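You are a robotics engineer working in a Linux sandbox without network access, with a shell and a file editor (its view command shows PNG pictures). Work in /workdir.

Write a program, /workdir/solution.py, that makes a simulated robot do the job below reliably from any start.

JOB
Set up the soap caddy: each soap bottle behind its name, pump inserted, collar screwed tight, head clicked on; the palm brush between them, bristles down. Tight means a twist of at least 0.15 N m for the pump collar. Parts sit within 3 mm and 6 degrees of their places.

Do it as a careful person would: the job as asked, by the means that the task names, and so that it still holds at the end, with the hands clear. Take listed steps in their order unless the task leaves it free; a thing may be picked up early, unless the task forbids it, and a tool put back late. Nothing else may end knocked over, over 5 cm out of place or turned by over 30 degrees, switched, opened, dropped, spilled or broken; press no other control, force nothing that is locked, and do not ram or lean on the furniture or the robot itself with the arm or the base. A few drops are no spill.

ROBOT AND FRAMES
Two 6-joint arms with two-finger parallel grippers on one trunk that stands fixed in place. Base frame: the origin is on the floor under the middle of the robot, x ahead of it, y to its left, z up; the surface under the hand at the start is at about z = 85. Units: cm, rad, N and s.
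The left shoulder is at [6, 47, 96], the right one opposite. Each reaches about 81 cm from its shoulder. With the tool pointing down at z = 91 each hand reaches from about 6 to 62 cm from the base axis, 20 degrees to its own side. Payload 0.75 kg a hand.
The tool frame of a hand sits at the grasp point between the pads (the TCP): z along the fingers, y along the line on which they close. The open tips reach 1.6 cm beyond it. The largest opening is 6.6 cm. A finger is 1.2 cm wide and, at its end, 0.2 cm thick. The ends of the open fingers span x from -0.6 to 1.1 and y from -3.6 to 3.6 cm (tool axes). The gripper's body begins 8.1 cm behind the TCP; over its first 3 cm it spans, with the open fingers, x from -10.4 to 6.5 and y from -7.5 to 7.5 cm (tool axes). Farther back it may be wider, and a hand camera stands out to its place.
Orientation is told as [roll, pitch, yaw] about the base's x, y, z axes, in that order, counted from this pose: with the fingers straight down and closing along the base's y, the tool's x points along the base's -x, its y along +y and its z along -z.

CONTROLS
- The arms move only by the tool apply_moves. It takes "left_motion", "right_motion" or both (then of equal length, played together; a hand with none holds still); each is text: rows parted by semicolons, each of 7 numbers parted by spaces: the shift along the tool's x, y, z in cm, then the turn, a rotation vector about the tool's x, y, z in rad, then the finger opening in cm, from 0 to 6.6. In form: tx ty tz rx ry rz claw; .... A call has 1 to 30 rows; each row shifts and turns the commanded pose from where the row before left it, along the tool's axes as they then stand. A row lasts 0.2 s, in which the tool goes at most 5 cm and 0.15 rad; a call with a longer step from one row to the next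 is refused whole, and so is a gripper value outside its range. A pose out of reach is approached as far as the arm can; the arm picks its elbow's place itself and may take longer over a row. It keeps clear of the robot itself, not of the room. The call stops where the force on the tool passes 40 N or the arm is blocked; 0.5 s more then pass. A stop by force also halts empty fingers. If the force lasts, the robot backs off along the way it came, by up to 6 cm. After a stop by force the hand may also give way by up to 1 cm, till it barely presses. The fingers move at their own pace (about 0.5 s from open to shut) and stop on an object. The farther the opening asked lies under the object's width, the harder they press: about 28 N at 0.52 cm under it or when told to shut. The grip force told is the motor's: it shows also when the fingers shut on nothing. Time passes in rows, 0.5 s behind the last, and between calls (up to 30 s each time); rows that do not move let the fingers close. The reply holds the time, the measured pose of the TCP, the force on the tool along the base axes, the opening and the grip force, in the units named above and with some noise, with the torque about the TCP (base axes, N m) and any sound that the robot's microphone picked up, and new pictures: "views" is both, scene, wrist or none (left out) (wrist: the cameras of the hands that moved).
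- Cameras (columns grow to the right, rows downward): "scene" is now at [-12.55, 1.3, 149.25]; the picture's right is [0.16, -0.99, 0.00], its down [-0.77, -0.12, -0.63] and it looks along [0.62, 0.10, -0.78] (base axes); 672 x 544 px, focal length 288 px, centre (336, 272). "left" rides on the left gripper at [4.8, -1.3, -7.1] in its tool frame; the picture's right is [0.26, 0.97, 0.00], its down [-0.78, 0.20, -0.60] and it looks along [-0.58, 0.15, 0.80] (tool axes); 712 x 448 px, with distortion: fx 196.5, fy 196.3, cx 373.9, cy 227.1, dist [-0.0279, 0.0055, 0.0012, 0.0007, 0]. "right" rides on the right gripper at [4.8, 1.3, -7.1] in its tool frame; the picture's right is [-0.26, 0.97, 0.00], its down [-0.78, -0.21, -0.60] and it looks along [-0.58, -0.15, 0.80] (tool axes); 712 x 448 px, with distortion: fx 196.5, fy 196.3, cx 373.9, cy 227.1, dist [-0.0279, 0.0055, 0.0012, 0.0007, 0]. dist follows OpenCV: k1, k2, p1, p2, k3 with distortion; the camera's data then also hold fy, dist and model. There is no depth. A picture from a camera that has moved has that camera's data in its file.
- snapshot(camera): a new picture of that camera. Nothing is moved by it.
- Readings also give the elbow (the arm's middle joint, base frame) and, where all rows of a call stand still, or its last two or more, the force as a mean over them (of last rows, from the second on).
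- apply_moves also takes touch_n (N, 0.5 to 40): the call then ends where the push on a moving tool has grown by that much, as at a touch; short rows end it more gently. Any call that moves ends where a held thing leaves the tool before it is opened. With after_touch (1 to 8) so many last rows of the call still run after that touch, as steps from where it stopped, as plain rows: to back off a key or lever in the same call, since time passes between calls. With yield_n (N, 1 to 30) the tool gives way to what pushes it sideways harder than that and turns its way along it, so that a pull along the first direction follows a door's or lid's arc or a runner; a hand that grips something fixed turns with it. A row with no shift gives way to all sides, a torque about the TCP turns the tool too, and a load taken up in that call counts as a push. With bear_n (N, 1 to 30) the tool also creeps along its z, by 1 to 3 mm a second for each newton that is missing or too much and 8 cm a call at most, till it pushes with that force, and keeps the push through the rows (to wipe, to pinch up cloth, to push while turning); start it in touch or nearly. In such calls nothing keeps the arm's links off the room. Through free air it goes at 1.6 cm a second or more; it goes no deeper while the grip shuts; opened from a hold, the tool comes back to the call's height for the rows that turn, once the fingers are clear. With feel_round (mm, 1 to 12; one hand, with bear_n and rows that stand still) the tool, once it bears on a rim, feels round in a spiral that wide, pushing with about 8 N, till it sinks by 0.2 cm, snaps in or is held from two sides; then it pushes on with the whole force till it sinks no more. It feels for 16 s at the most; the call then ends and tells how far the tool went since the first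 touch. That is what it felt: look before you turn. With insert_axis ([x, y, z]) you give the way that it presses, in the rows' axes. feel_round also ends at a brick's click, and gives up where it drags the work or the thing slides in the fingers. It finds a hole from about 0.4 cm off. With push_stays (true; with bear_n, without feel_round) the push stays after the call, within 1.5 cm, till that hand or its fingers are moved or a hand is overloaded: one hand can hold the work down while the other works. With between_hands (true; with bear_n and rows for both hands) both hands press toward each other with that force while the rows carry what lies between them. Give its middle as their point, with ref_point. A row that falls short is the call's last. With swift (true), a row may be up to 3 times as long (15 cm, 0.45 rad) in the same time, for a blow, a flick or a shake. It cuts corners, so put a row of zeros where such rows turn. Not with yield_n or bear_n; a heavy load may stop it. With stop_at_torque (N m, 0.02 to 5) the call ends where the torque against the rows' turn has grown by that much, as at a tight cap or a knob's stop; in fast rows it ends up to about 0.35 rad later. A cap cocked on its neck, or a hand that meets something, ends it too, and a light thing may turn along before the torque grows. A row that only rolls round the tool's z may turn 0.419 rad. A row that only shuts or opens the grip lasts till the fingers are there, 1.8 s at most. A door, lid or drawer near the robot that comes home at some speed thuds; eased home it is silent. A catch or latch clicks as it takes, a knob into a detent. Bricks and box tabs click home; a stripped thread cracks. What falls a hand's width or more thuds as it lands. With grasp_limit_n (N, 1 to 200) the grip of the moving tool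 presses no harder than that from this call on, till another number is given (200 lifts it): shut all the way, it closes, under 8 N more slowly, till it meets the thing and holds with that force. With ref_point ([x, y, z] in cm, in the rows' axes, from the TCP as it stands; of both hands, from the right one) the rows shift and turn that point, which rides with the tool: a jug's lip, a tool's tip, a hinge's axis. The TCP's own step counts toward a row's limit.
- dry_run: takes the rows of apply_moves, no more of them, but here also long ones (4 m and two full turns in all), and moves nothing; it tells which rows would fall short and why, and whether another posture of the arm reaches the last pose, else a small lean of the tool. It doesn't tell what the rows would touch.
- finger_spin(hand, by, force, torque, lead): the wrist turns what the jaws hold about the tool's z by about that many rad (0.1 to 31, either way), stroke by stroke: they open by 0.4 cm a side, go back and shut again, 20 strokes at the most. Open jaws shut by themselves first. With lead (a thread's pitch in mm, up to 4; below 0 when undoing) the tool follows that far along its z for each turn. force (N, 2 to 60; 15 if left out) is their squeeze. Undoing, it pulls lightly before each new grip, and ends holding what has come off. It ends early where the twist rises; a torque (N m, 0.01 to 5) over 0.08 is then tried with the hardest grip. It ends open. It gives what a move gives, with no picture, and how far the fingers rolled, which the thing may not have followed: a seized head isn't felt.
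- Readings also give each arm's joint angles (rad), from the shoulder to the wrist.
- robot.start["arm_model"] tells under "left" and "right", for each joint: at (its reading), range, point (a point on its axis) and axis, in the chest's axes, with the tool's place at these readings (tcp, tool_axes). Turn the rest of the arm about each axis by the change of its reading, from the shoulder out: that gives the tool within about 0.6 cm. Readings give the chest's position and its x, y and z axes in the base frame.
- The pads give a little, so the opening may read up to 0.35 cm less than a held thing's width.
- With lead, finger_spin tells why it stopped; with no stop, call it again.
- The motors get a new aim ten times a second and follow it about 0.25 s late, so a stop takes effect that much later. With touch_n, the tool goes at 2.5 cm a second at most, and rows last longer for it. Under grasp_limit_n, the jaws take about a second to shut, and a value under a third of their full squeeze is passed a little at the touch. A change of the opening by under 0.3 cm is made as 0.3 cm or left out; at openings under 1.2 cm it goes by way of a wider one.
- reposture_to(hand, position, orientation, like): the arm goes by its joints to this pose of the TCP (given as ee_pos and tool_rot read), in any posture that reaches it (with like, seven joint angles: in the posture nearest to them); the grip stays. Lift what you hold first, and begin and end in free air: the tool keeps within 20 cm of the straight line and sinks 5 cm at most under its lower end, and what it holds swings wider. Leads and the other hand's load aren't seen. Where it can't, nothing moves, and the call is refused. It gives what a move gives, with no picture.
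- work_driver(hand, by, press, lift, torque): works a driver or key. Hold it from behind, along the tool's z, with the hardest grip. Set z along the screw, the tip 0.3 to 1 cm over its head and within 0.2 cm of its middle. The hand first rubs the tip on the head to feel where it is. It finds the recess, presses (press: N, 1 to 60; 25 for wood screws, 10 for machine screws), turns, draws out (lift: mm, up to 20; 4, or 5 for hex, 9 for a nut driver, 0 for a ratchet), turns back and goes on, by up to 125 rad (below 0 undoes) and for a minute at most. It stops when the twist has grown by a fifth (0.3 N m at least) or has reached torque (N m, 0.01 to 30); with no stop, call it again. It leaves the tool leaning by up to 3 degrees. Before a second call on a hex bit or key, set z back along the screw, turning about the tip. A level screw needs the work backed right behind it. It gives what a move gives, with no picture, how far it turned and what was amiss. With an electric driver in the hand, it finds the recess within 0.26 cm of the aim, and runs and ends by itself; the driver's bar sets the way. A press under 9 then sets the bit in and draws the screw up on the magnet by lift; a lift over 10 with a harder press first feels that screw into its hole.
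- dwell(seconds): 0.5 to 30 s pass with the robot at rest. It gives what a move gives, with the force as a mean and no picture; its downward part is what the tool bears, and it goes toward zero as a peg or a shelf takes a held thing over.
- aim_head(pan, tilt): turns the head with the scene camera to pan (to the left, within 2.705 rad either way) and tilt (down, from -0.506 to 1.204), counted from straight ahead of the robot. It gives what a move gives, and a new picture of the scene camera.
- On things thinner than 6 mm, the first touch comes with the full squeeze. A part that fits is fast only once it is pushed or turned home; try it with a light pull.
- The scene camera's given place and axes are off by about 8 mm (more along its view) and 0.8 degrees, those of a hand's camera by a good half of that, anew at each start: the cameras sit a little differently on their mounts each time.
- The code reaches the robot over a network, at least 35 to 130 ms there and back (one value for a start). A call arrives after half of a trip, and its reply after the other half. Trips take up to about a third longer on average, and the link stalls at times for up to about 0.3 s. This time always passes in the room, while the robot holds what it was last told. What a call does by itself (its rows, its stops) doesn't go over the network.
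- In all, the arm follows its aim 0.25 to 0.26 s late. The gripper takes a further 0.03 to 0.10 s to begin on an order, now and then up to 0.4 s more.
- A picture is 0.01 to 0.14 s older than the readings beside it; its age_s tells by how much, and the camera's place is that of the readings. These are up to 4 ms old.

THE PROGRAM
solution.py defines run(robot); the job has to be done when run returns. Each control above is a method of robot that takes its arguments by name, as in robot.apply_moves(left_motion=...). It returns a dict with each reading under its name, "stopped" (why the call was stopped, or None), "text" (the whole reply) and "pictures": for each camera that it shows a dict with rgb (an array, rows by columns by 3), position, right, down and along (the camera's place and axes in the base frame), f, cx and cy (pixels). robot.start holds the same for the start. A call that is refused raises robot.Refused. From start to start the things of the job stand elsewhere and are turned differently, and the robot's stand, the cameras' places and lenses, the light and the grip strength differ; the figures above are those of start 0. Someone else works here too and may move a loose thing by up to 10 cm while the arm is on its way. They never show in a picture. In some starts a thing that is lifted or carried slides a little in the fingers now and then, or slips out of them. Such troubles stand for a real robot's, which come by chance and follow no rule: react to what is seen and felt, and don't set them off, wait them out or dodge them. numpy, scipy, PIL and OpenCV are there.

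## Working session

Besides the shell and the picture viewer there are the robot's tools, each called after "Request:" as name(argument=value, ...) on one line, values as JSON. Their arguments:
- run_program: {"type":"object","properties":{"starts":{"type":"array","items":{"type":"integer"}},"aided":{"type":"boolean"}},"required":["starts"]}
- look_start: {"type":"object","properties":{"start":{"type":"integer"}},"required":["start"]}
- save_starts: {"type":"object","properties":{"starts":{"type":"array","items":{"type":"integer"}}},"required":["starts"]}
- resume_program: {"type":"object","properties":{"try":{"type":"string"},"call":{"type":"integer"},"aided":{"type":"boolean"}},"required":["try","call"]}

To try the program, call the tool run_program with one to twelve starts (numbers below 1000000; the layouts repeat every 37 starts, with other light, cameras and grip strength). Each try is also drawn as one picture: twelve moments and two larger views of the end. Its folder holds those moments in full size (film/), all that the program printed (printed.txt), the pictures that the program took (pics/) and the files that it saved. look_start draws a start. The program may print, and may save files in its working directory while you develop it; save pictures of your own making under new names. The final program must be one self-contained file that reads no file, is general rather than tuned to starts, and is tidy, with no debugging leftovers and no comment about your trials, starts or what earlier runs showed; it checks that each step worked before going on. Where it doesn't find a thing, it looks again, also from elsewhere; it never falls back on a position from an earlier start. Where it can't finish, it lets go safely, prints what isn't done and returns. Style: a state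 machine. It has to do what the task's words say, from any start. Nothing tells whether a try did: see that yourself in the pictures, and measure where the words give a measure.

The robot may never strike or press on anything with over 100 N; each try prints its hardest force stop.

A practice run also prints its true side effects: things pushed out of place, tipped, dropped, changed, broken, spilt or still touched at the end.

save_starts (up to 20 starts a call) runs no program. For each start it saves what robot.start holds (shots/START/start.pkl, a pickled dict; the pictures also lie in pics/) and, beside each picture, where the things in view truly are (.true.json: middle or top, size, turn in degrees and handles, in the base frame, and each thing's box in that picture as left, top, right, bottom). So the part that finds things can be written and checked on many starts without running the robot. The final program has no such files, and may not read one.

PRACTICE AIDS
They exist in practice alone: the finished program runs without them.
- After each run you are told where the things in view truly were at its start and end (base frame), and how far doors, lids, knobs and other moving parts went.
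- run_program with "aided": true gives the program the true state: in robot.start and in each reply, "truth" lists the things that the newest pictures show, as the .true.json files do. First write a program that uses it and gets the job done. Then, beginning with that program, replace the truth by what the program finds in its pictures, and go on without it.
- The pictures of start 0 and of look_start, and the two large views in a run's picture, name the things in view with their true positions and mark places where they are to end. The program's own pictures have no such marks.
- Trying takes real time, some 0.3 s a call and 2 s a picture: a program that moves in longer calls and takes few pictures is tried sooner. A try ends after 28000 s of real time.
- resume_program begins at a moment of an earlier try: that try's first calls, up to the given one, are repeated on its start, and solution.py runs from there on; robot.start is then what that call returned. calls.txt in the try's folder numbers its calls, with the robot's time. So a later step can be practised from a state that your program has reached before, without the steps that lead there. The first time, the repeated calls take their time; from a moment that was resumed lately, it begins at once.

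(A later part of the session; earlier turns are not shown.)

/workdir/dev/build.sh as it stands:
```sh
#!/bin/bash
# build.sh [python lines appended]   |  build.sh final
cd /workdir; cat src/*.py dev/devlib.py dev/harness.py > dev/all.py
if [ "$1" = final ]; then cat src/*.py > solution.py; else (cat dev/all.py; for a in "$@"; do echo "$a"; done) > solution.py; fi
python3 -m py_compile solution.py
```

Request:
run_program(starts=[1024,1025,1026,1027,1028,1029,1030,1031,1032,1033,1034,1035])

```text
start 1024: the program ran to its end; ended at 1108 s after 636 calls; force stops 0; side effects: none; picture: runs/048_start1024/film.png
truly, at the start (base frame, cm): soap caddy middle [45.2, 4.3, 86.5], turned 95.0 degrees; dish soap bottle middle [36.8, 31.9, 90.8], turned 118.0 degrees; pump insert middle [39.9, -18.2, 91.9], turned -89.0 degrees; hand soap bottle middle [46.2, 23.5, 90.8], turned -112.0 degrees; pump insert middle [40.0, -23.8, 91.9], turned -89.0 degrees; palm brush middle [31.7, -25.0, 88.7], turned 61.0 degrees; pump collar middle [36.6, 3.3, 85.9], turned -171.0 degrees; pump head middle [31.6, -2.3, 86.1], turned -93.0 degrees; pump collar middle [35.2, 10.6, 85.9], turned 138.0 degrees; pump head middle [34.8, -6.9, 86.1], turned 104.0 degrees; pump stand middle [39.9, -21.0, 89.7], turned -89.0 degrees; scrubbing brush middle [60.7, 23.1, 89.2], turned -20.0 degrees
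truly, at the end (base frame, cm): soap caddy middle [45.0, 4.1, 86.5], turned 93.0 degrees; dish soap bottle middle [45.3, -3.4, 91.6], turned -32.0 degrees; pump insert middle [44.7, 11.7, 94.9], turned 6.0 degrees; hand soap bottle middle [44.6, 11.6, 91.6], turned -125.0 degrees; pump insert middle [45.2, -3.4, 94.9], turned -86.0 degrees; palm brush middle [45.1, 4.0, 89.5], turned 121.0 degrees; pump collar middle [45.3, -3.4, 97.1], turned 162.0 degrees; pump head middle [43.7, 12.5, 100.8], turned -132.0 degrees; pump collar middle [44.6, 11.6, 97.1], turned 123.0 degrees; pump head middle [46.2, -2.7, 100.9], turned 130.0 degrees; pump stand middle [39.9, -21.2, 89.7], turned -89.0 degrees; sink stopper middle [59.0, 35.0, 86.9], turned -90.0 degrees; scrubbing brush middle [60.7, 23.1, 89.2], turned -20.0 degrees
truly, parts that move: rice cooker heat dial turns from 210 (shut) to 0 (open) degrees: 210 at the start, 210 to 210 on the way, 210 at the end; left store cupboard door turns from 0 (shut) to 108 (open) degrees: 0 at the start, 0 to 0 on the way, 0 at the end; right store cupboard door turns from 0 (shut) to 108 (open) degrees: 0 at the start, 0 to 0 on the way, 0 at the end
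Setback in SCREW: the collar does not get tight

start 1025: the program ran to its end; ended at 1159 s after 654 calls; force stops 0; side effects: none; picture: runs/048_start1025/film.png
truly, at the start (base frame, cm): soap caddy middle [50.1, -0.7, 86.5], turned -98.0 degrees; dish soap bottle middle [42.7, 27.7, 90.8], turned -107.0 degrees; pump insert middle [49.5, -26.8, 91.9], turned -68.0 degrees; hand soap bottle middle [48.7, 15.6, 90.8], turned -76.0 degrees; pump insert middle [51.7, -32.0, 91.9], turned -68.0 degrees; palm brush middle [37.4, -26.6, 88.7], turned -27.0 degrees; pump collar middle [38.1, -0.9, 85.9], turned -73.0 degrees; pump head middle [50.8, -16.8, 86.1], turned 149.0 degrees; pump collar middle [39.0, 6.5, 85.9], turned -19.0 degrees; pump head middle [42.6, -15.4, 86.1], turned -78.0 degrees; pump stand middle [50.6, -29.4, 89.7], turned -68.0 degrees; scrubbing brush middle [65.7, 18.1, 89.2], turned -20.0 degrees; dish cloth middle [71.2, -8.2, 85.3], its own corners [[57.5, 4.0, 85.5], [58.8, -20.9, 85.3], [83.8, -20.0, 85.5], [82.7, 5.0, 85.4]], 100% lying open
truly, at the end (base frame, cm): soap caddy middle [50.0, -0.8, 86.5], turned -98.0 degrees; dish soap bottle middle [51.0, 6.5, 91.6], turned -115.0 degrees; pump insert middle [51.1, 6.6, 94.9], turned -68.0 degrees; hand soap bottle middle [48.9, -8.3, 91.6], turned -17.0 degrees; pump insert middle [48.8, -8.4, 94.9], turned -54.0 degrees; palm brush middle [50.1, -0.8, 89.5], turned 74.0 degrees; pump collar middle [48.9, -8.3, 97.1], turned -101.0 degrees; pump head middle [49.6, -7.4, 100.8], turned 140.0 degrees; pump collar middle [51.0, 6.5, 97.1], turned -28.0 degrees; pump head middle [50.7, 5.5, 100.9], turned -19.0 degrees; pump stand middle [50.6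, -29.6, 89.7], turned -68.0 degrees
truly, parts that move: rice cooker heat dial turns from 210 (shut) to 0 (open) degrees: 210 at the start, 210 to 210 on the way, 210 at the end; left store cupboard door turns from 0 (shut) to 108 (open) degrees: 0 at the start, 0 to 0 on the way, 0 at the end; right store cupboard door turns from 0 (shut) to 108 (open) degrees: 0 at the start, 0 to 0 on the way, 0 at the end
Setback in CARRY: the brush has slid far in the fingers

start 1026: the program ran to its end; ended at 937 s after 563 calls; force stops 0; side effects: none; picture: runs/048_start1026/film.png
truly, at the start (base frame, cm): soap caddy middle [46.3, -2.4, 86.5], turned -101.0 degrees; dish soap bottle middle [38.5, 28.3, 90.8], turned -33.0 degrees; pump insert middle [44.8, -21.1, 91.9], turned -95.0 degrees; hand soap bottle middle [36.9, 16.8, 90.8], turned 87.0 degrees; pump insert middle [44.3, -26.7, 91.9], turned -95.0 degrees; palm brush middle [36.0, -20.5, 88.7], turned -123.0 degrees; pump collar middle [33.0, -0.5, 85.9], turned -30.0 degrees; pump head middle [32.8, -6.3, 86.1], turned -104.0 degrees; pump collar middle [34.7, 6.7, 85.9], turned -80.0 degrees; pump head middle [33.8, -12.6, 86.1], turned -84.0 degrees; pump stand middle [44.6, -23.9, 89.7], turned -95.0 degrees; scrubbing brush middle [60.7, 18.1, 89.2], turned -20.0 degrees; dish cloth middle [66.2, -8.2, 85.3], its own corners [[52.5, 4.0, 85.5], [53.8, -20.9, 85.3], [78.8, -19.9, 85.5], [77.7, 5.0, 85.4]], 100% lying open; rice cooker heat dial middle [73.3, -26.0, 90.2], turned to 210.0 degrees (shut 210.0, open 0.0); sink stopper middle [59.0, 30.0, 86.9], turned -90.0 degrees
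truly, at the end (base frame, cm): soap caddy middle [46.2, -2.5, 86.5], turned -101.0 degrees; dish soap bottle middle [47.6, 4.9, 91.6], turned -50.0 degrees; pump insert middle [47.6, 4.9, 94.9], turned -1.0 degrees; hand soap bottle middle [44.8, -9.8, 91.6], turned 168.0 degrees; pump insert middle [44.7, -9.8, 94.9], turned -79.0 degrees; palm brush middle [46.3, -2.4, 89.5], turned -163.0 degrees; pump collar middle [47.6, 4.9, 97.1], turned -29.0 degrees; pump head middle [46.7, 5.7, 100.9], turned -130.0 degrees; pump collar middle [44.8, -9.8, 97.1], turned -109.0 degrees; pump head middle [43.8, -10.6, 100.9], turned -49.0 degrees; pump stand middle [44.6, -24.0, 89.7], turned -96.0 degrees; sink stopper middle [59.0, 30.0, 86.9], turned -90.0 degrees
truly, parts that move: rice cooker heat dial turns from 210 (shut) to 0 (open) degrees: 210 at the start, 210 to 210 on the way, 210 at the end; left store cupboard door turns from 0 (shut) to 108 (open) degrees: 0 at the start, 0 to 0 on the way, 0 at the end; right store cupboard door turns from 0 (shut) to 108 (open) degrees: 0 at the start, 0 to 0 on the way, 0 at the end

start 1027: the program ran to its end; ended at 1032 s after 614 calls; force stops 0; side effects: none; picture: runs/048_start1027/film.png
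truly, at the start (base frame, cm): soap caddy middle [54.8, 2.0, 86.5], turned -86.0 degrees; dish soap bottle middle [51.3, 32.5, 90.8], turned -114.0 degrees; pump insert middle [56.4, -21.2, 91.9], turned -103.0 degrees; hand soap bottle middle [53.0, 23.4, 90.8], turned 18.0 degrees; pump insert middle [55.2, -26.6, 91.9], turned -103.0 degrees; palm brush middle [45.4, -22.7, 88.7], turned 172.0 degrees; pump collar middle [41.8, 4.5, 85.9], turned -95.0 degrees; pump head middle [43.6, -1.3, 86.1], turned -104.0 degrees; pump collar middle [42.7, 14.9, 85.9], turned -91.0 degrees; pump head middle [46.4, -7.4, 86.1], turned -97.0 degrees
truly, at the end (base frame, cm): soap caddy middle [54.8, 2.0, 86.5], turned -86.0 degrees; dish soap bottle middle [54.2, 9.5, 91.6], turned -135.0 degrees; pump insert middle [55.3, -5.5, 94.9], turned -128.0 degrees; hand soap bottle middle [55.3, -5.6, 91.6], turned 94.0 degrees; pump insert middle [54.2, 9.6, 94.9], turned -92.0 degrees; palm brush middle [55.0, 1.9, 89.5], turned 152.0 degrees; pump collar middle [55.3, -5.6, 97.1], turned -125.0 degrees; pump head middle [53.2, 10.2, 100.9], turned -120.0 degrees; pump collar middle [54.2, 9.5, 97.1], turned -107.0 degrees; pump head middle [54.4, -6.2, 100.9], turned -49.0 degrees; pump stand middle [55.8, -24.0, 89.7], turned -103.0 degrees
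truly, parts that move: rice cooker heat dial turns from 210 (shut) to 0 (open) degrees: 210 at the start, 210 to 210 on the way, 210 at the end; left store cupboard door turns from 0 (shut) to 108 (open) degrees: 0 at the start, 0 to 0 on the way, 0 at the end; right store cupboard door turns from 0 (shut) to 108 (open) degrees: 0 at the start, 0 to 0 on the way, 0 at the end

start 1028: the program ran to its end; ended at 989 s after 582 calls; force stops 0; side effects: none; picture: runs/048_start1028/film.png
truly, at the start (base frame, cm): soap caddy middle [44.9, -0.4, 86.5], turned -82.0 degrees; dish soap bottle middle [35.2, 31.8, 90.8], turned -163.0 degrees; pump insert middle [49.9, -20.0, 91.9], turned -91.0 degrees; hand soap bottle middle [45.3, 19.0, 90.8], turned -82.0 degrees; pump insert middle [49.8, -25.6, 91.9], turned -91.0 degrees; palm brush middle [41.4, -26.7, 88.7], turned -173.0 degrees; pump collar middle [32.9, 5.1, 85.9], turned -14.0 degrees; pump head middle [31.3, -1.9, 86.1], turned -87.0 degrees; pump collar middle [31.6, 17.1, 85.9], turned -110.0 degrees; pump head middle [33.1, -9.7, 86.1], turned -61.0 degrees; pump stand middle [49.8, -22.8, 89.7], turned -91.0 degrees; scrubbing brush middle [60.7, 23.1, 89.2], turned -20.0 degrees; dish cloth middle [66.2, -3.2, 85.3], its own corners [[52.5, 9.0, 85.5], [53.8, -15.9, 85.3], [78.8, -14.9, 85.5], [77.7, 10.0, 85.4]], 100% lying open
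truly, at the end (base frame, cm): soap caddy middle [44.8, -0.3, 86.5], turned -82.0 degrees; dish soap bottle middle [43.8, 7.2, 91.6], turned 180.0 degrees; pump insert middle [43.7, 7.2, 94.9], turned -37.0 degrees; hand soap bottle middle [45.7, -7.8, 91.6], turned -15.0 degrees; pump insert middle [45.7, -7.8, 94.9], turned -76.0 degrees; palm brush middle [44.8, -0.2, 89.5], turned -174.0 degrees; pump collar middle [43.8, 7.2, 97.1], turned -17.0 degrees; pump head middle [43.0, 8.1, 100.9], turned -141.0 degrees; pump collar middle [45.7, -7.8, 97.1], turned -147.0 degrees; pump head middle [44.8, -8.6, 100.9], turned -49.0 degrees; pump stand middle [49.8, -22.8, 89.7], turned -91.0 degrees; sink stopper middle [59.0, 35.0, 86.9], turned -90.0 degrees; scrubbing brush middle [60.7, 23.1, 89.2], turned -20.0 degrees
truly, parts that move: rice cooker heat dial turns from 210 (shut) to 0 (open) degrees: 210 at the start, 210 to 210 on the way, 210 at the end; left store cupboard door turns from 0 (shut) to 108 (open) degrees: 0 at the start, 0 to 0 on the way, 0 at the end; right store cupboard door turns from 0 (shut) to 108 (open) degrees: 0 at the start, 0 to 0 on the way, 0 at the end

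start 1029: the program ran to its end; ended at 1095 s after 622 calls; force stops 0; side effects: none; picture: runs/048_start1029/film.png
truly, at the start (base frame, cm): soap caddy middle [47.0, 13.0, 86.5], turned -89.0 degrees; dish soap bottle middle [39.4, 39.3, 90.8], turned -124.0 degrees; pump insert middle [47.2, -3.0, 91.9], turned -86.0 degrees; hand soap bottle middle [40.5, 30.9, 90.8], turned -86.0 degrees; pump insert middle [47.6, -8.6, 91.9], turned -86.0 degrees; palm brush middle [41.6, -17.9, 88.7], turned 30.0 degrees; pump collar middle [33.9, 15.4, 85.9], turned -101.0 degrees; pump head middle [38.7, 9.9, 86.1], turned -94.0 degrees; pump collar middle [32.6, 21.4, 85.9], turned -121.0 degrees; pump head middle [39.4, -6.6, 86.1], turned -115.0 degrees; pump stand middle [47.4, -5.8, 89.7], turned -86.0 degrees; scrubbing brush middle [60.7, 33.1, 89.2], turned -20.0 degrees; sink stopper middle [59.0, 45.0, 86.9], turned -90.0 degrees; dish cloth middle [66.2, 6.8, 85.3], its own corners [[52.5, 19.0, 85.5], [53.8, -5.9, 85.3], [78.8, -4.9, 85.5], [77.7, 20.0, 85.4]], 100% lying open
truly, at the end (base frame, cm): soap caddy middle [47.1, 13.0, 86.5], turned -89.0 degrees; dish soap bottle middle [46.9, 20.4, 91.6], turned -157.0 degrees; pump insert middle [47.0, 20.5, 94.9], turned -96.0 degrees; hand soap bottle middle [47.3, 5.5, 91.6], turned -179.0 degrees; pump insert middle [47.2, 5.5, 94.9], turned 172.0 degrees; palm brush middle [47.1, 12.9, 89.5], turned 71.0 degrees; pump collar middle [46.9, 20.4, 97.1], turned -108.0 degrees; pump head middle [46.2, 21.4, 100.9], turned -139.0 degrees; pump collar middle [47.3, 5.5, 97.1], turned 146.0 degrees; pump head middle [46.3, 6.2, 100.9], turned -130.0 degrees; scrubbing brush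 middle [60.7, 33.1, 89.2], turned -20.0 degrees; sink stopper middle [59.0, 45.0, 86.9], turned -90.0 degrees
truly, parts that move: rice cooker heat dial turns from 210 (shut) to 0 (open) degrees: 210 at the start, 210 to 210 on the way, 210 at the end; left store cupboard door turns from 0 (shut) to 108 (open) degrees: 0 at the start, 0 to 0 on the way, 0 at the end; right store cupboard door turns from 0 (shut) to 108 (open) degrees: 0 at the start, 0 to 0 on the way, 0 at the end

start 1030: the program ran to its end; ended at 1014 s after 646 calls; force stops 0; side effects: none; picture: runs/048_start1030/film.png
truly, at the start (base frame, cm): soap caddy middle [47.3, 10.3, 86.5], turned -89.0 degrees; dish soap bottle middle [40.5, 40.9, 90.8], turned -104.0 degrees; pump insert middle [41.4, -9.5, 91.9], turned -62.0 degrees; hand soap bottle middle [43.9, 30.8, 90.8], turned -102.0 degrees; pump insert middle [44.0, -14.5, 91.9], turned -62.0 degrees; palm brush middle [33.3, -11.0, 88.7], turned 103.0 degrees; pump collar middle [33.5, 16.4, 85.9], turned -46.0 degrees; pump head middle [33.0, 10.6, 86.1], turned -81.0 degrees; pump collar middle [34.5, 23.2, 85.9], turned -118.0 degrees; pump head middle [35.9, 3.4, 86.1], turned 115.0 degrees; pump stand middle [42.7, -12.0, 89.7], turned -62.0 degrees; scrubbing brush middle [60.7, 33.1, 89.2], turned -20.0 degrees; dish cloth middle [66.2, 6.8, 85.3], its own corners [[52.5, 19.0, 85.5], [53.8, -5.9, 85.3], [78.8, -4.9, 85.5], [77.7, 20.0, 85.4]], 100% lying open
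truly, at the end (base frame, cm): soap caddy middle [47.2, 10.0, 86.5], turned -91.0 degrees; dish soap bottle middle [47.3, 17.4, 91.6], turned -124.0 degrees; pump insert middle [47.3, 17.4, 94.9], turned -24.0 degrees; hand soap bottle middle [47.0, 2.5, 91.6], turned -127.0 degrees; pump insert middle [47.0, 2.6, 94.9], turned 31.0 degrees; palm brush middle [47.3, 9.9, 89.5], turned 122.0 degrees; pump collar middle [47.3, 17.4, 97.1], turned -43.0 degrees; pump head middle [46.2, 17.8, 100.9], turned -110.0 degrees; pump collar middle [47.0, 2.5, 97.1], turned 105.0 degrees; pump head middle [48.0, 1.8, 100.9], turned 51.0 degrees; scrubbing brush middle [60.7, 33.1, 89.2], turned -20.0 degrees; sink stopper middle [59.0, 45.0, 86.9], turned -90.0 degrees; pump stand middle [42.7, -12.0, 89.7], turned -62.0 degrees
truly, parts that move: rice cooker heat dial turns from 210 (shut) to 0 (open) degrees: 210 at the start, 210 to 210 on the way, 210 at the end; left store cupboard door turns from 0 (shut) to 108 (open) degrees: 0 at the start, 0 to 0 on the way, 0 at the end; right store cupboard door turns from 0 (shut) to 108 (open) degrees: 0 at the start, 0 to 0 on the way, 0 at the end

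start 1031: the program ran to its end; ended at 982 s after 586 calls; force stops 0; side effects: none; picture: runs/048_start1031/film.png
truly, at the start (base frame, cm): soap caddy middle [45.2, 1.4, 86.5], turned -84.0 degrees; dish soap bottle middle [31.9, 24.9, 90.8], turned -80.0 degrees; pump insert middle [45.7, -18.9, 91.9], turned -95.0 degrees; hand soap bottle middle [42.2, 19.7, 90.8], turned 4.0 degrees; pump insert middle [45.2, -24.5, 91.9], turned -95.0 degrees; palm brush middle [33.7, -15.2, 88.7], turned 34.0 degrees; pump collar middle [31.2, 9.8, 85.9], turned -109.0 degrees; pump head middle [32.4, -2.7, 86.1], turned -79.0 degrees; pump collar middle [32.2, 16.7, 85.9], turned -65.0 degrees; pump head middle [33.1, -8.5, 86.1], turned -87.0 degrees; pump stand middle [45.5, -21.7, 89.7], turned -95.0 degrees; scrubbing brush middle [60.7, 23.1, 89.2], turned -20.0 degrees; dish cloth middle [66.2, -3.2, 85.3], its own corners [[52.5, 9.0, 85.5], [53.8, -15.9, 85.3], [78.8, -14.9, 85.5], [77.7, 10.0, 85.4]], 100% lying open
truly, at the end (base frame, cm): soap caddy middle [45.2, 1.4, 86.5], turned -84.0 degrees; dish soap bottle middle [44.4, 9.0, 91.6], turned -83.0 degrees; pump insert middle [44.5, 8.9, 94.9], turned 20.0 degrees; hand soap bottle middle [46.1, -6.0, 91.6], turned 12.0 degrees; pump insert middle [46.1, -6.0, 94.9], turned -81.0 degrees; palm brush middle [45.3, 1.3, 89.5], turned 123.0 degrees; pump collar middle [44.4, 9.0, 97.1], turned -113.0 degrees; pump head middle [43.6, 9.7, 100.9], turned -131.0 degrees; pump collar middle [46.1, -6.0, 97.1], turned -102.0 degrees; pump head middle [45.5, -7.0, 100.9], turned -29.0 degrees; pump stand middle [45.6, -21.6, 89.7], turned -94.0 degrees; sink stopper middle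 [59.0, 35.0, 86.9], turned -90.0 degrees; scrubbing brush middle [60.7, 23.1, 89.2], turned -20.0 degrees
truly, parts that move: rice cooker heat dial turns from 210 (shut) to 0 (open) degrees: 210 at the start, 210 to 210 on the way, 210 at the end; left store cupboard door turns from 0 (shut) to 108 (open) degrees: 0 at the start, 0 to 0 on the way, 0 at the end; right store cupboard door turns from 0 (shut) to 108 (open) degrees: 0 at the start, 0 to 0 on the way, 0 at the end

start 1032: the program ran to its end; ended at 988 s after 557 calls; force stops 0; side effects: none; picture: runs/048_start1032/film.png
truly, at the start (base frame, cm): soap caddy middle [42.5, -3.2, 86.5], turned -93.0 degrees; dish soap bottle middle [33.0, 34.1, 90.8], turned -152.0 degrees; pump insert middle [42.6, -21.8, 91.9], turned -100.0 degrees; hand soap bottle middle [42.3, 16.8, 90.8], turned -76.0 degrees; pump insert middle [41.6, -27.3, 91.9], turned -100.0 degrees; palm brush middle [51.7, -24.3, 88.7], turned 73.0 degrees; pump collar middle [32.6, 2.5, 85.9], turned -175.0 degrees; pump head middle [33.9, -8.9, 86.1], turned -91.0 degrees; pump collar middle [32.1, 9.9, 85.9], turned -61.0 degrees; pump head middle [34.1, -13.9, 86.1], turned -67.0 degrees; pump stand middle [42.1, -24.6, 89.7], turned -100.0 degrees; scrubbing brush middle [60.7, 18.1, 89.2], turned -20.0 degrees; dish cloth middle [66.2, -8.2, 85.3], its own corners [[52.5, 4.0, 85.5], [53.8, -20.9, 85.3], [78.8, -20.0, 85.5], [77.7, 5.0, 85.4]], 100% lying open; sink stopper middle [59.0, 30.0, 86.9], turned -90.0 degrees
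truly, at the end (base frame, cm): soap caddy middle [42.5, -3.2, 86.5], turned -92.0 degrees; dish soap bottle middle [42.8, 4.4, 91.6], turned -174.0 degrees; pump insert middle [42.8, 4.4, 94.9], turned 4.0 degrees; hand soap bottle middle [42.2, -10.8, 91.6], turned -156.0 degrees; pump insert middle [42.1, -10.8, 94.9], turned -85.0 degrees; palm brush middle [42.6, -3.2, 89.5], turned -41.0 degrees; pump collar middle [42.8, 4.4, 97.1], turned -175.0 degrees; pump head middle [41.6, 4.6, 100.9], turned -100.0 degrees; pump collar middle [42.2, -10.8, 97.1], turned -91.0 degrees; pump head middle [41.1, -11.4, 100.9], turned -59.0 degrees; pump stand middle [42.0, -24.7, 89.7], turned -101.0 degrees; sink stopper middle [59.0, 30.0, 86.9], turned -90.0 degrees
truly, parts that move: rice cooker heat dial turns from 210 (shut) to 0 (open) degrees: 210 at the start, 210 to 210 on the way, 210 at the end; left store cupboard door turns from 0 (shut) to 108 (open) degrees: 0 at the start, 0 to 0 on the way, 0 at the end; right store cupboard door turns from 0 (shut) to 108 (open) degrees: 0 at the start, 0 to 0 on the way, 0 at the end

start 1033: the program ran to its end; ended at 953 s after 570 calls; force stops 0; side effects: none; picture: runs/048_start1033/film.png
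truly, at the start (base frame, cm): soap caddy middle [44.8, 9.1, 86.5], turned -88.0 degrees; dish soap bottle middle [40.0, 43.8, 90.8], turned 88.0 degrees; pump insert middle [41.7, -9.7, 91.9], turned -70.0 degrees; hand soap bottle middle [40.6, 32.6, 90.8], turned -108.0 degrees; pump insert middle [43.5, -15.0, 91.9], turned -70.0 degrees; palm brush middle [57.8, -10.1, 88.7], turned 14.0 degrees; pump collar middle [31.4, 14.8, 85.9], turned -84.0 degrees; pump head middle [34.5, 6.9, 86.1], turned -96.0 degrees; pump collar middle [32.2, 21.8, 85.9], turned -90.0 degrees; pump head middle [30.8, -4.8, 86.1], turned -5.0 degrees; pump stand middle [42.6, -12.4, 89.7], turned -70.0 degrees; scrubbing brush middle [60.7, 33.1, 89.2], turned -20.0 degrees; dish cloth middle [66.2, 6.8, 85.3], its own corners [[52.5, 19.0, 85.5], [53.8, -5.9, 85.3], [78.8, -5.0, 85.5], [77.7, 20.0, 85.4]], 100% lying open; sink stopper middle [59.0, 45.0, 86.9], turned -90.0 degrees
truly, at the end (base frame, cm): soap caddy middle [44.8, 8.9, 86.5], turned -88.0 degrees; dish soap bottle middle [44.6, 16.3, 91.6], turned 58.0 degrees; pump insert middle [44.6, 16.3, 94.9], turned -36.0 degrees; hand soap bottle middle [45.1, 1.4, 91.6], turned -129.0 degrees; pump insert middle [45.1, 1.5, 94.9], turned -61.0 degrees; palm brush middle [44.9, 8.7, 89.5], turned -56.0 degrees; pump collar middle [44.6, 16.3, 97.1], turned -73.0 degrees; pump head middle [43.5, 16.9, 100.9], turned -120.0 degrees; pump collar middle [45.1, 1.4, 97.1], turned 119.0 degrees; pump head middle [45.8, 0.6, 100.8], turned 40.0 degrees; scrubbing brush middle [60.7, 33.1, 89.2], turned -20.0 degrees; sink stopper middle [59.0, 45.0, 86.9], turned -90.0 degrees; pump stand middle [42.6, -12.4, 89.7],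 turned -70.0 degrees
truly, parts that move: rice cooker heat dial turns from 210 (shut) to 0 (open) degrees: 210 at the start, 210 to 210 on the way, 210 at the end; left store cupboard door turns from 0 (shut) to 108 (open) degrees: 0 at the start, 0 to 0 on the way, 0 at the end; right store cupboard door turns from 0 (shut) to 108 (open) degrees: 0 at the start, 0 to 0 on the way, 0 at the end

start 1034: the program ran to its end; ended at 1106 s after 678 calls; force stops 0; side effects: none; picture: runs/048_start1034/film.png
truly, at the start (base frame, cm): soap caddy middle [46.3, 14.7, 86.5], turned -93.0 degrees; dish soap bottle middle [34.4, 54.2, 90.8], turned -102.0 degrees; pump insert middle [46.8, -2.2, 91.9], turned -95.0 degrees; hand soap bottle middle [44.4, 37.6, 90.8], turned -100.0 degrees; pump insert middle [46.3, -7.8, 91.9], turned -95.0 degrees; palm brush middle [36.2, -1.6, 88.7], turned 153.0 degrees; pump collar middle [36.8, 17.7, 85.9], turned 11.0 degrees; pump head middle [32.2, 11.7, 86.1], turned -75.0 degrees; pump collar middle [33.0, 24.5, 85.9], turned -162.0 degrees; pump head middle [31.2, 4.9, 86.1], turned -82.0 degrees; pump stand middle [46.6, -5.0, 89.7], turned -95.0 degrees; scrubbing brush middle [60.7, 38.1, 89.2], turned -20.0 degrees
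truly, at the end (base frame, cm): soap caddy middle [46.3, 14.6, 86.5], turned -93.0 degrees; dish soap bottle middle [46.7, 22.1, 91.6], turned -140.0 degrees; hand soap bottle middle [46.0, 7.0, 91.6], turned -131.0 degrees; pump insert middle [46.1, 7.1, 94.9], turned -76.0 degrees; palm brush middle [46.4, 14.5, 89.5], turned -148.0 degrees; pump collar middle [46.0, 7.0, 97.1], turned -6.0 degrees; pump head middle [45.6, 22.7, 100.9], turned -120.0 degrees; pump collar middle [46.7, 22.1, 97.1], turned -172.0 degrees; pump head middle [45.2, 7.9, 100.9], turned -130.0 degrees; scrubbing brush middle [60.7, 38.1, 89.2], turned -20.0 degrees; sink stopper middle [59.0, 50.0, 86.9], turned -90.0 degrees
truly, parts that move: rice cooker heat dial turns from 210 (shut) to 0 (open) degrees: 210 at the start, 210 to 210 on the way, 210 at the end; left store cupboard door turns from 0 (shut) to 108 (open) degrees: 0 at the start, 0 to 0 on the way, 0 at the end; right store cupboard door turns from 0 (shut) to 108 (open) degrees: 0 at the start, 0 to 0 on the way, 0 at the end

start 1035: the program ran to its end; ended at 1047 s after 626 calls; force stops 0; side effects: none; picture: runs/048_start1035/film.png
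truly, at the start (base frame, cm): soap caddy middle [45.3, -2.3, 86.5], turned -80.0 degrees; dish soap bottle middle [42.8, 24.5, 90.8], turned -22.0 degrees; pump insert middle [43.6, -26.1, 91.9], turned -87.0 degrees; hand soap bottle middle [45.6, 16.1, 90.8], turned -95.0 degrees; pump insert middle [43.9, -31.7, 91.9], turned -87.0 degrees; palm brush middle [32.5, -33.8, 88.7], turned -20.0 degrees; pump collar middle [31.4, 1.9, 85.9], turned -102.0 degrees; pump head middle [33.7, -5.6, 86.1], turned 124.0 degrees; pump collar middle [35.1, 12.2, 85.9], turned -95.0 degrees; pump head middle [34.2, -19.7, 86.1], turned 4.0 degrees; pump stand middle [43.8, -28.9, 89.7], turned -87.0 degrees; scrubbing brush middle [60.7, 18.1, 89.2], turned -20.0 degrees; dish cloth middle [66.2, -8.2, 85.3], its own corners [[52.5, 4.0, 85.5], [53.8, -20.9, 85.3], [78.8, -19.9, 85.5], [77.7, 5.0, 85.4]], 100% lying open; sink stopper middle [59.0, 30.0, 86.9], turned -90.0 degrees; rice cooker heat dial middle [73.3, -26.0, 90.2], turned to 210.0 degrees (shut 210.0, open 0.0)
truly, at the end (base frame, cm): soap caddy middle [45.2, -2.3, 86.5], turned -80.0 degrees; dish soap bottle middle [43.9, 5.1, 91.6], turned -45.0 degrees; pump insert middle [43.9, 5.2, 94.9], turned 10.0 degrees; hand soap bottle middle [46.6, -9.6, 91.6], turned 3.0 degrees; pump insert middle [46.5, -9.6, 94.9], turned -66.0 degrees; palm brush middle [45.3, -2.1, 89.5], turned 61.0 degrees; pump collar middle [43.9, 5.1, 97.1], turned -106.0 degrees; pump head middle [43.5, 6.3, 100.9], turned -161.0 degrees; pump collar middle [46.6, -9.6, 97.1], turned -114.0 degrees; pump head middle [47.4, -8.9, 100.8], turned 129.0 degrees; pump stand middle [43.7, -29.0, 89.7], turned -88.0 degrees; sink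 stopper middle [59.0, 30.0, 86.9], turned -90.0 degrees
truly, parts that move: rice cooker heat dial turns from 210 (shut) to 0 (open) degrees: 210 at the start, 210 to 210 on the way, 210 at the end; left store cupboard door turns from 0 (shut) to 108 (open) degrees: 0 at the start, 0 to 0 on the way, 0 at the end; right store cupboard door turns from 0 (shut) to 108 (open) degrees: 0 at the start, 0 to 0 on the way, 0 at the end
Setback in SEAT: the left hand fell short
```

```bash
cd /workdir; bash dev/build.sh "VERBOSE = False" "STOP = lambda job, st: job.step is not None and job.step.kind == 'head'"; ls runs/048_start1024/pics/*scene.png | xargs -n1 basename | tr '\n' ' '
```

```text
000_scene.png 004_scene.png 059_scene.png 064_scene.png 102_scene.png 150_scene.png 189_scene.png 277_scene.png 311_scene.png 355_scene.png 390_scene.png 499_scene.png 555_scene.png 606_scene.png 652_scene.png 687_scene.png 
```

Request:
run_program(starts=[1024], aided=true)

```text
start 1024: the program ran to its end; ended at 799 s after 444 calls; force stops 0; side effects: none; picture: runs/049_start1024/film.png
truly, at the start (base frame, cm): soap caddy middle [45.2, 4.3, 86.5], turned 95.0 degrees; dish soap bottle middle [36.8, 31.9, 90.8], turned 118.0 degrees; pump insert middle [39.9, -18.2, 91.9], turned -89.0 degrees; hand soap bottle middle [46.2, 23.5, 90.8], turned -112.0 degrees; pump insert middle [40.0, -23.8, 91.9], turned -89.0 degrees; palm brush middle [31.7, -25.0, 88.7], turned 61.0 degrees; pump collar middle [36.6, 3.3, 85.9], turned -171.0 degrees; pump head middle [31.6, -2.3, 86.1], turned -93.0 degrees; pump collar middle [35.2, 10.6, 85.9], turned 138.0 degrees; pump head middle [34.8, -6.9, 86.1], turned 104.0 degrees; pump stand middle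 [39.9, -21.0, 89.7], turned -89.0 degrees; scrubbing brush middle [60.7, 23.1, 89.2], turned -20.0 degrees
truly, at the end (base frame, cm): soap caddy middle [45.2, 4.2, 86.5], turned 95.0 degrees; dish soap bottle middle [45.9, -3.3, 91.6], turned -31.0 degrees; pump insert middle [44.6, 11.7, 94.9], turned 6.0 degrees; hand soap bottle middle [44.6, 11.6, 91.6], turned -124.0 degrees; pump insert middle [46.0, -3.3, 94.9], turned -81.0 degrees; palm brush middle [31.7, -25.0, 88.7], turned 61.0 degrees; pump collar middle [45.9, -3.3, 97.1], turned 164.0 degrees; pump head middle [31.6, -2.3, 86.1], turned -93.0 degrees; pump collar middle [44.6, 11.6, 97.1], turned 125.0 degrees; pump head middle [34.8, -6.9, 86.1], turned 104.0 degrees; pump stand middle [40.1, -21.0, 89.7], turned -88.0 degrees; sink stopper middle [59.0, 35.0, 86.9], turned -90.0 degrees; scrubbing brush middle [60.7, 23.1, 89.2], turned -20.0 degrees
truly, parts that move: rice cooker heat dial turns from 210 (shut) to 0 (open) degrees: 210 at the start, 210 to 210 on the way, 210 at the end; left store cupboard door turns from 0 (shut) to 108 (open) degrees: 0 at the start, 0 to 0 on the way, 0 at the end
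```

```bash
cd /workdir; cp dev/final_v2.py solution.py; grep "SCREW\|BRACE\|follow\|SETB" runs/049*/log.txt | sed 's/  */ /g' | cut -c1-150 | awk '/SCREW|BRACE|SETB/{for(i=(n>7?n-7:0);i<n;i++)print b[i]; n=0; print; next}{b[n++]=$0}END{for(i=(n>7?n-7:0);i<n;i++)print b[i]}'
```

```text
[157] BRACE tighten the collar of the hand bottle t=None cpu=26
 [166] follow right [44.21 12.08 93.34] yaw 133 4.97 F [-0.7 -0.4 8.7] T [-0.08 -0.17 -0.06] [-0.02 -0.02 0.03] 
[168] SCREW tighten the collar of the hand bottle t=308.0 cpu=26
 [223] follow left [44.59 12.3 98.35] yaw -40 3.33 F [-6.73 2.95 5.43] T [-0.16 -0.13 0.07] [ 0.18 0.1 -0.05] 
 [224] follow left [44.64 12.26 98.4 ] yaw -47 3.33 F [-7.62 3.93 5.4 ] T [-0.12 0.08 0.05] [ 0.23 0.05 -0.03] 
 [230] follow left [44.2 12.42 98.47] yaw 16 3.31 F [-3.9 2.2 6.05] T [-0.03 0.19 0.07] [-0.09 -0.05 0. ] 
 [231] follow left [44.25 12.46 98.46] yaw 4 3.31 F [-4.21 1.3 5.66] T [0.1 0.12 0.06] [-0.11 -0.01 -0.02] 
 [232] follow left [44.33 12.43 98.47] yaw -8 3.31 F [-4.66 1.81 5.51] T [-0.05 0.06 0.09] [-0.06 0.01 -0.04] 
 [233] follow left [44.39 12.38 98.46] yaw -20 3.31 F [-5.73 1.87 5.5 ] T [-0.1 0.18 0.1 ] [-0.06 0. -0.05] 
 [234] follow left [44.55 12.37 98.42] yaw -31 3.31 F [-5.85 2.26 5.43] T [-0.08 0.14 0.37] [ 0.08 -0.09 -0.35] 
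[375] BRACE tighten the collar of the dish bottle t=None cpu=38
 [381] follow right [45.9 -3.01 93.4 ] yaw -152 4.99 F [-3.1 -1.4 4.8] T [ 0.11 -0.04 -0.03] [-0.01 0.02 0. ] 
[383] SCREW tighten the collar of the dish bottle t=664.7 cpu=39
 [425] follow left [45.47 -2.55 98.6 ] yaw 45 3.29 F [ 2.84 -5.45 3.31] T [ 0.22 -0.15 0.09] [-0.11 0.16 -0.03] 
 [426] follow left [45.53 -2.56 98.55] yaw 32 3.29 F [-2.39 1.19 3.55] T [ 0.19 -0.31 0.02] [-0.05 0.24 0. ] 
 [427] follow left [45.52 -2.47 98.56] yaw 21 3.29 F [-1.64 0.19 3.31] T [ 0.04 -0.3 0.06] [-0.05 0.23 -0.06] 
 [428] follow left [45.53 -2.49 98.59] yaw 9 3.29 F [-2.75 0.74 3.82] T [ 0.12 -0.31 0.05] [-0.08 0.23 -0.01] 
 [429] follow left [45.57 -2.55 98.55] yaw -3 3.29 F [-3.77 1.33 3.38] T [ 0.01 -0.17 0.12] [-0.05 0.16 -0.08] 
 [430] follow left [45.6 -2.59 98.57] yaw -7 3.29 F [-3.78 1.04 3.6 ] T [ 0. -0.18 0.17] [-0.09 0.12 -0.1 ] 
 [435] follow left [45.44 -2.62 98.53] yaw 72 3.29 F [ 2.52 -6.33 3.02] T [-0.02 -0.11 0.31] [ 0.02 0.04 -0.26] 
```

```bash
cd /workdir; md5sum solution.py dev/final_v2.py
```

```text
b6353a8e4d40dc627c8743d2c7913a2e  solution.py
b6353a8e4d40dc627c8743d2c7913a2e  dev/final_v2.py
```

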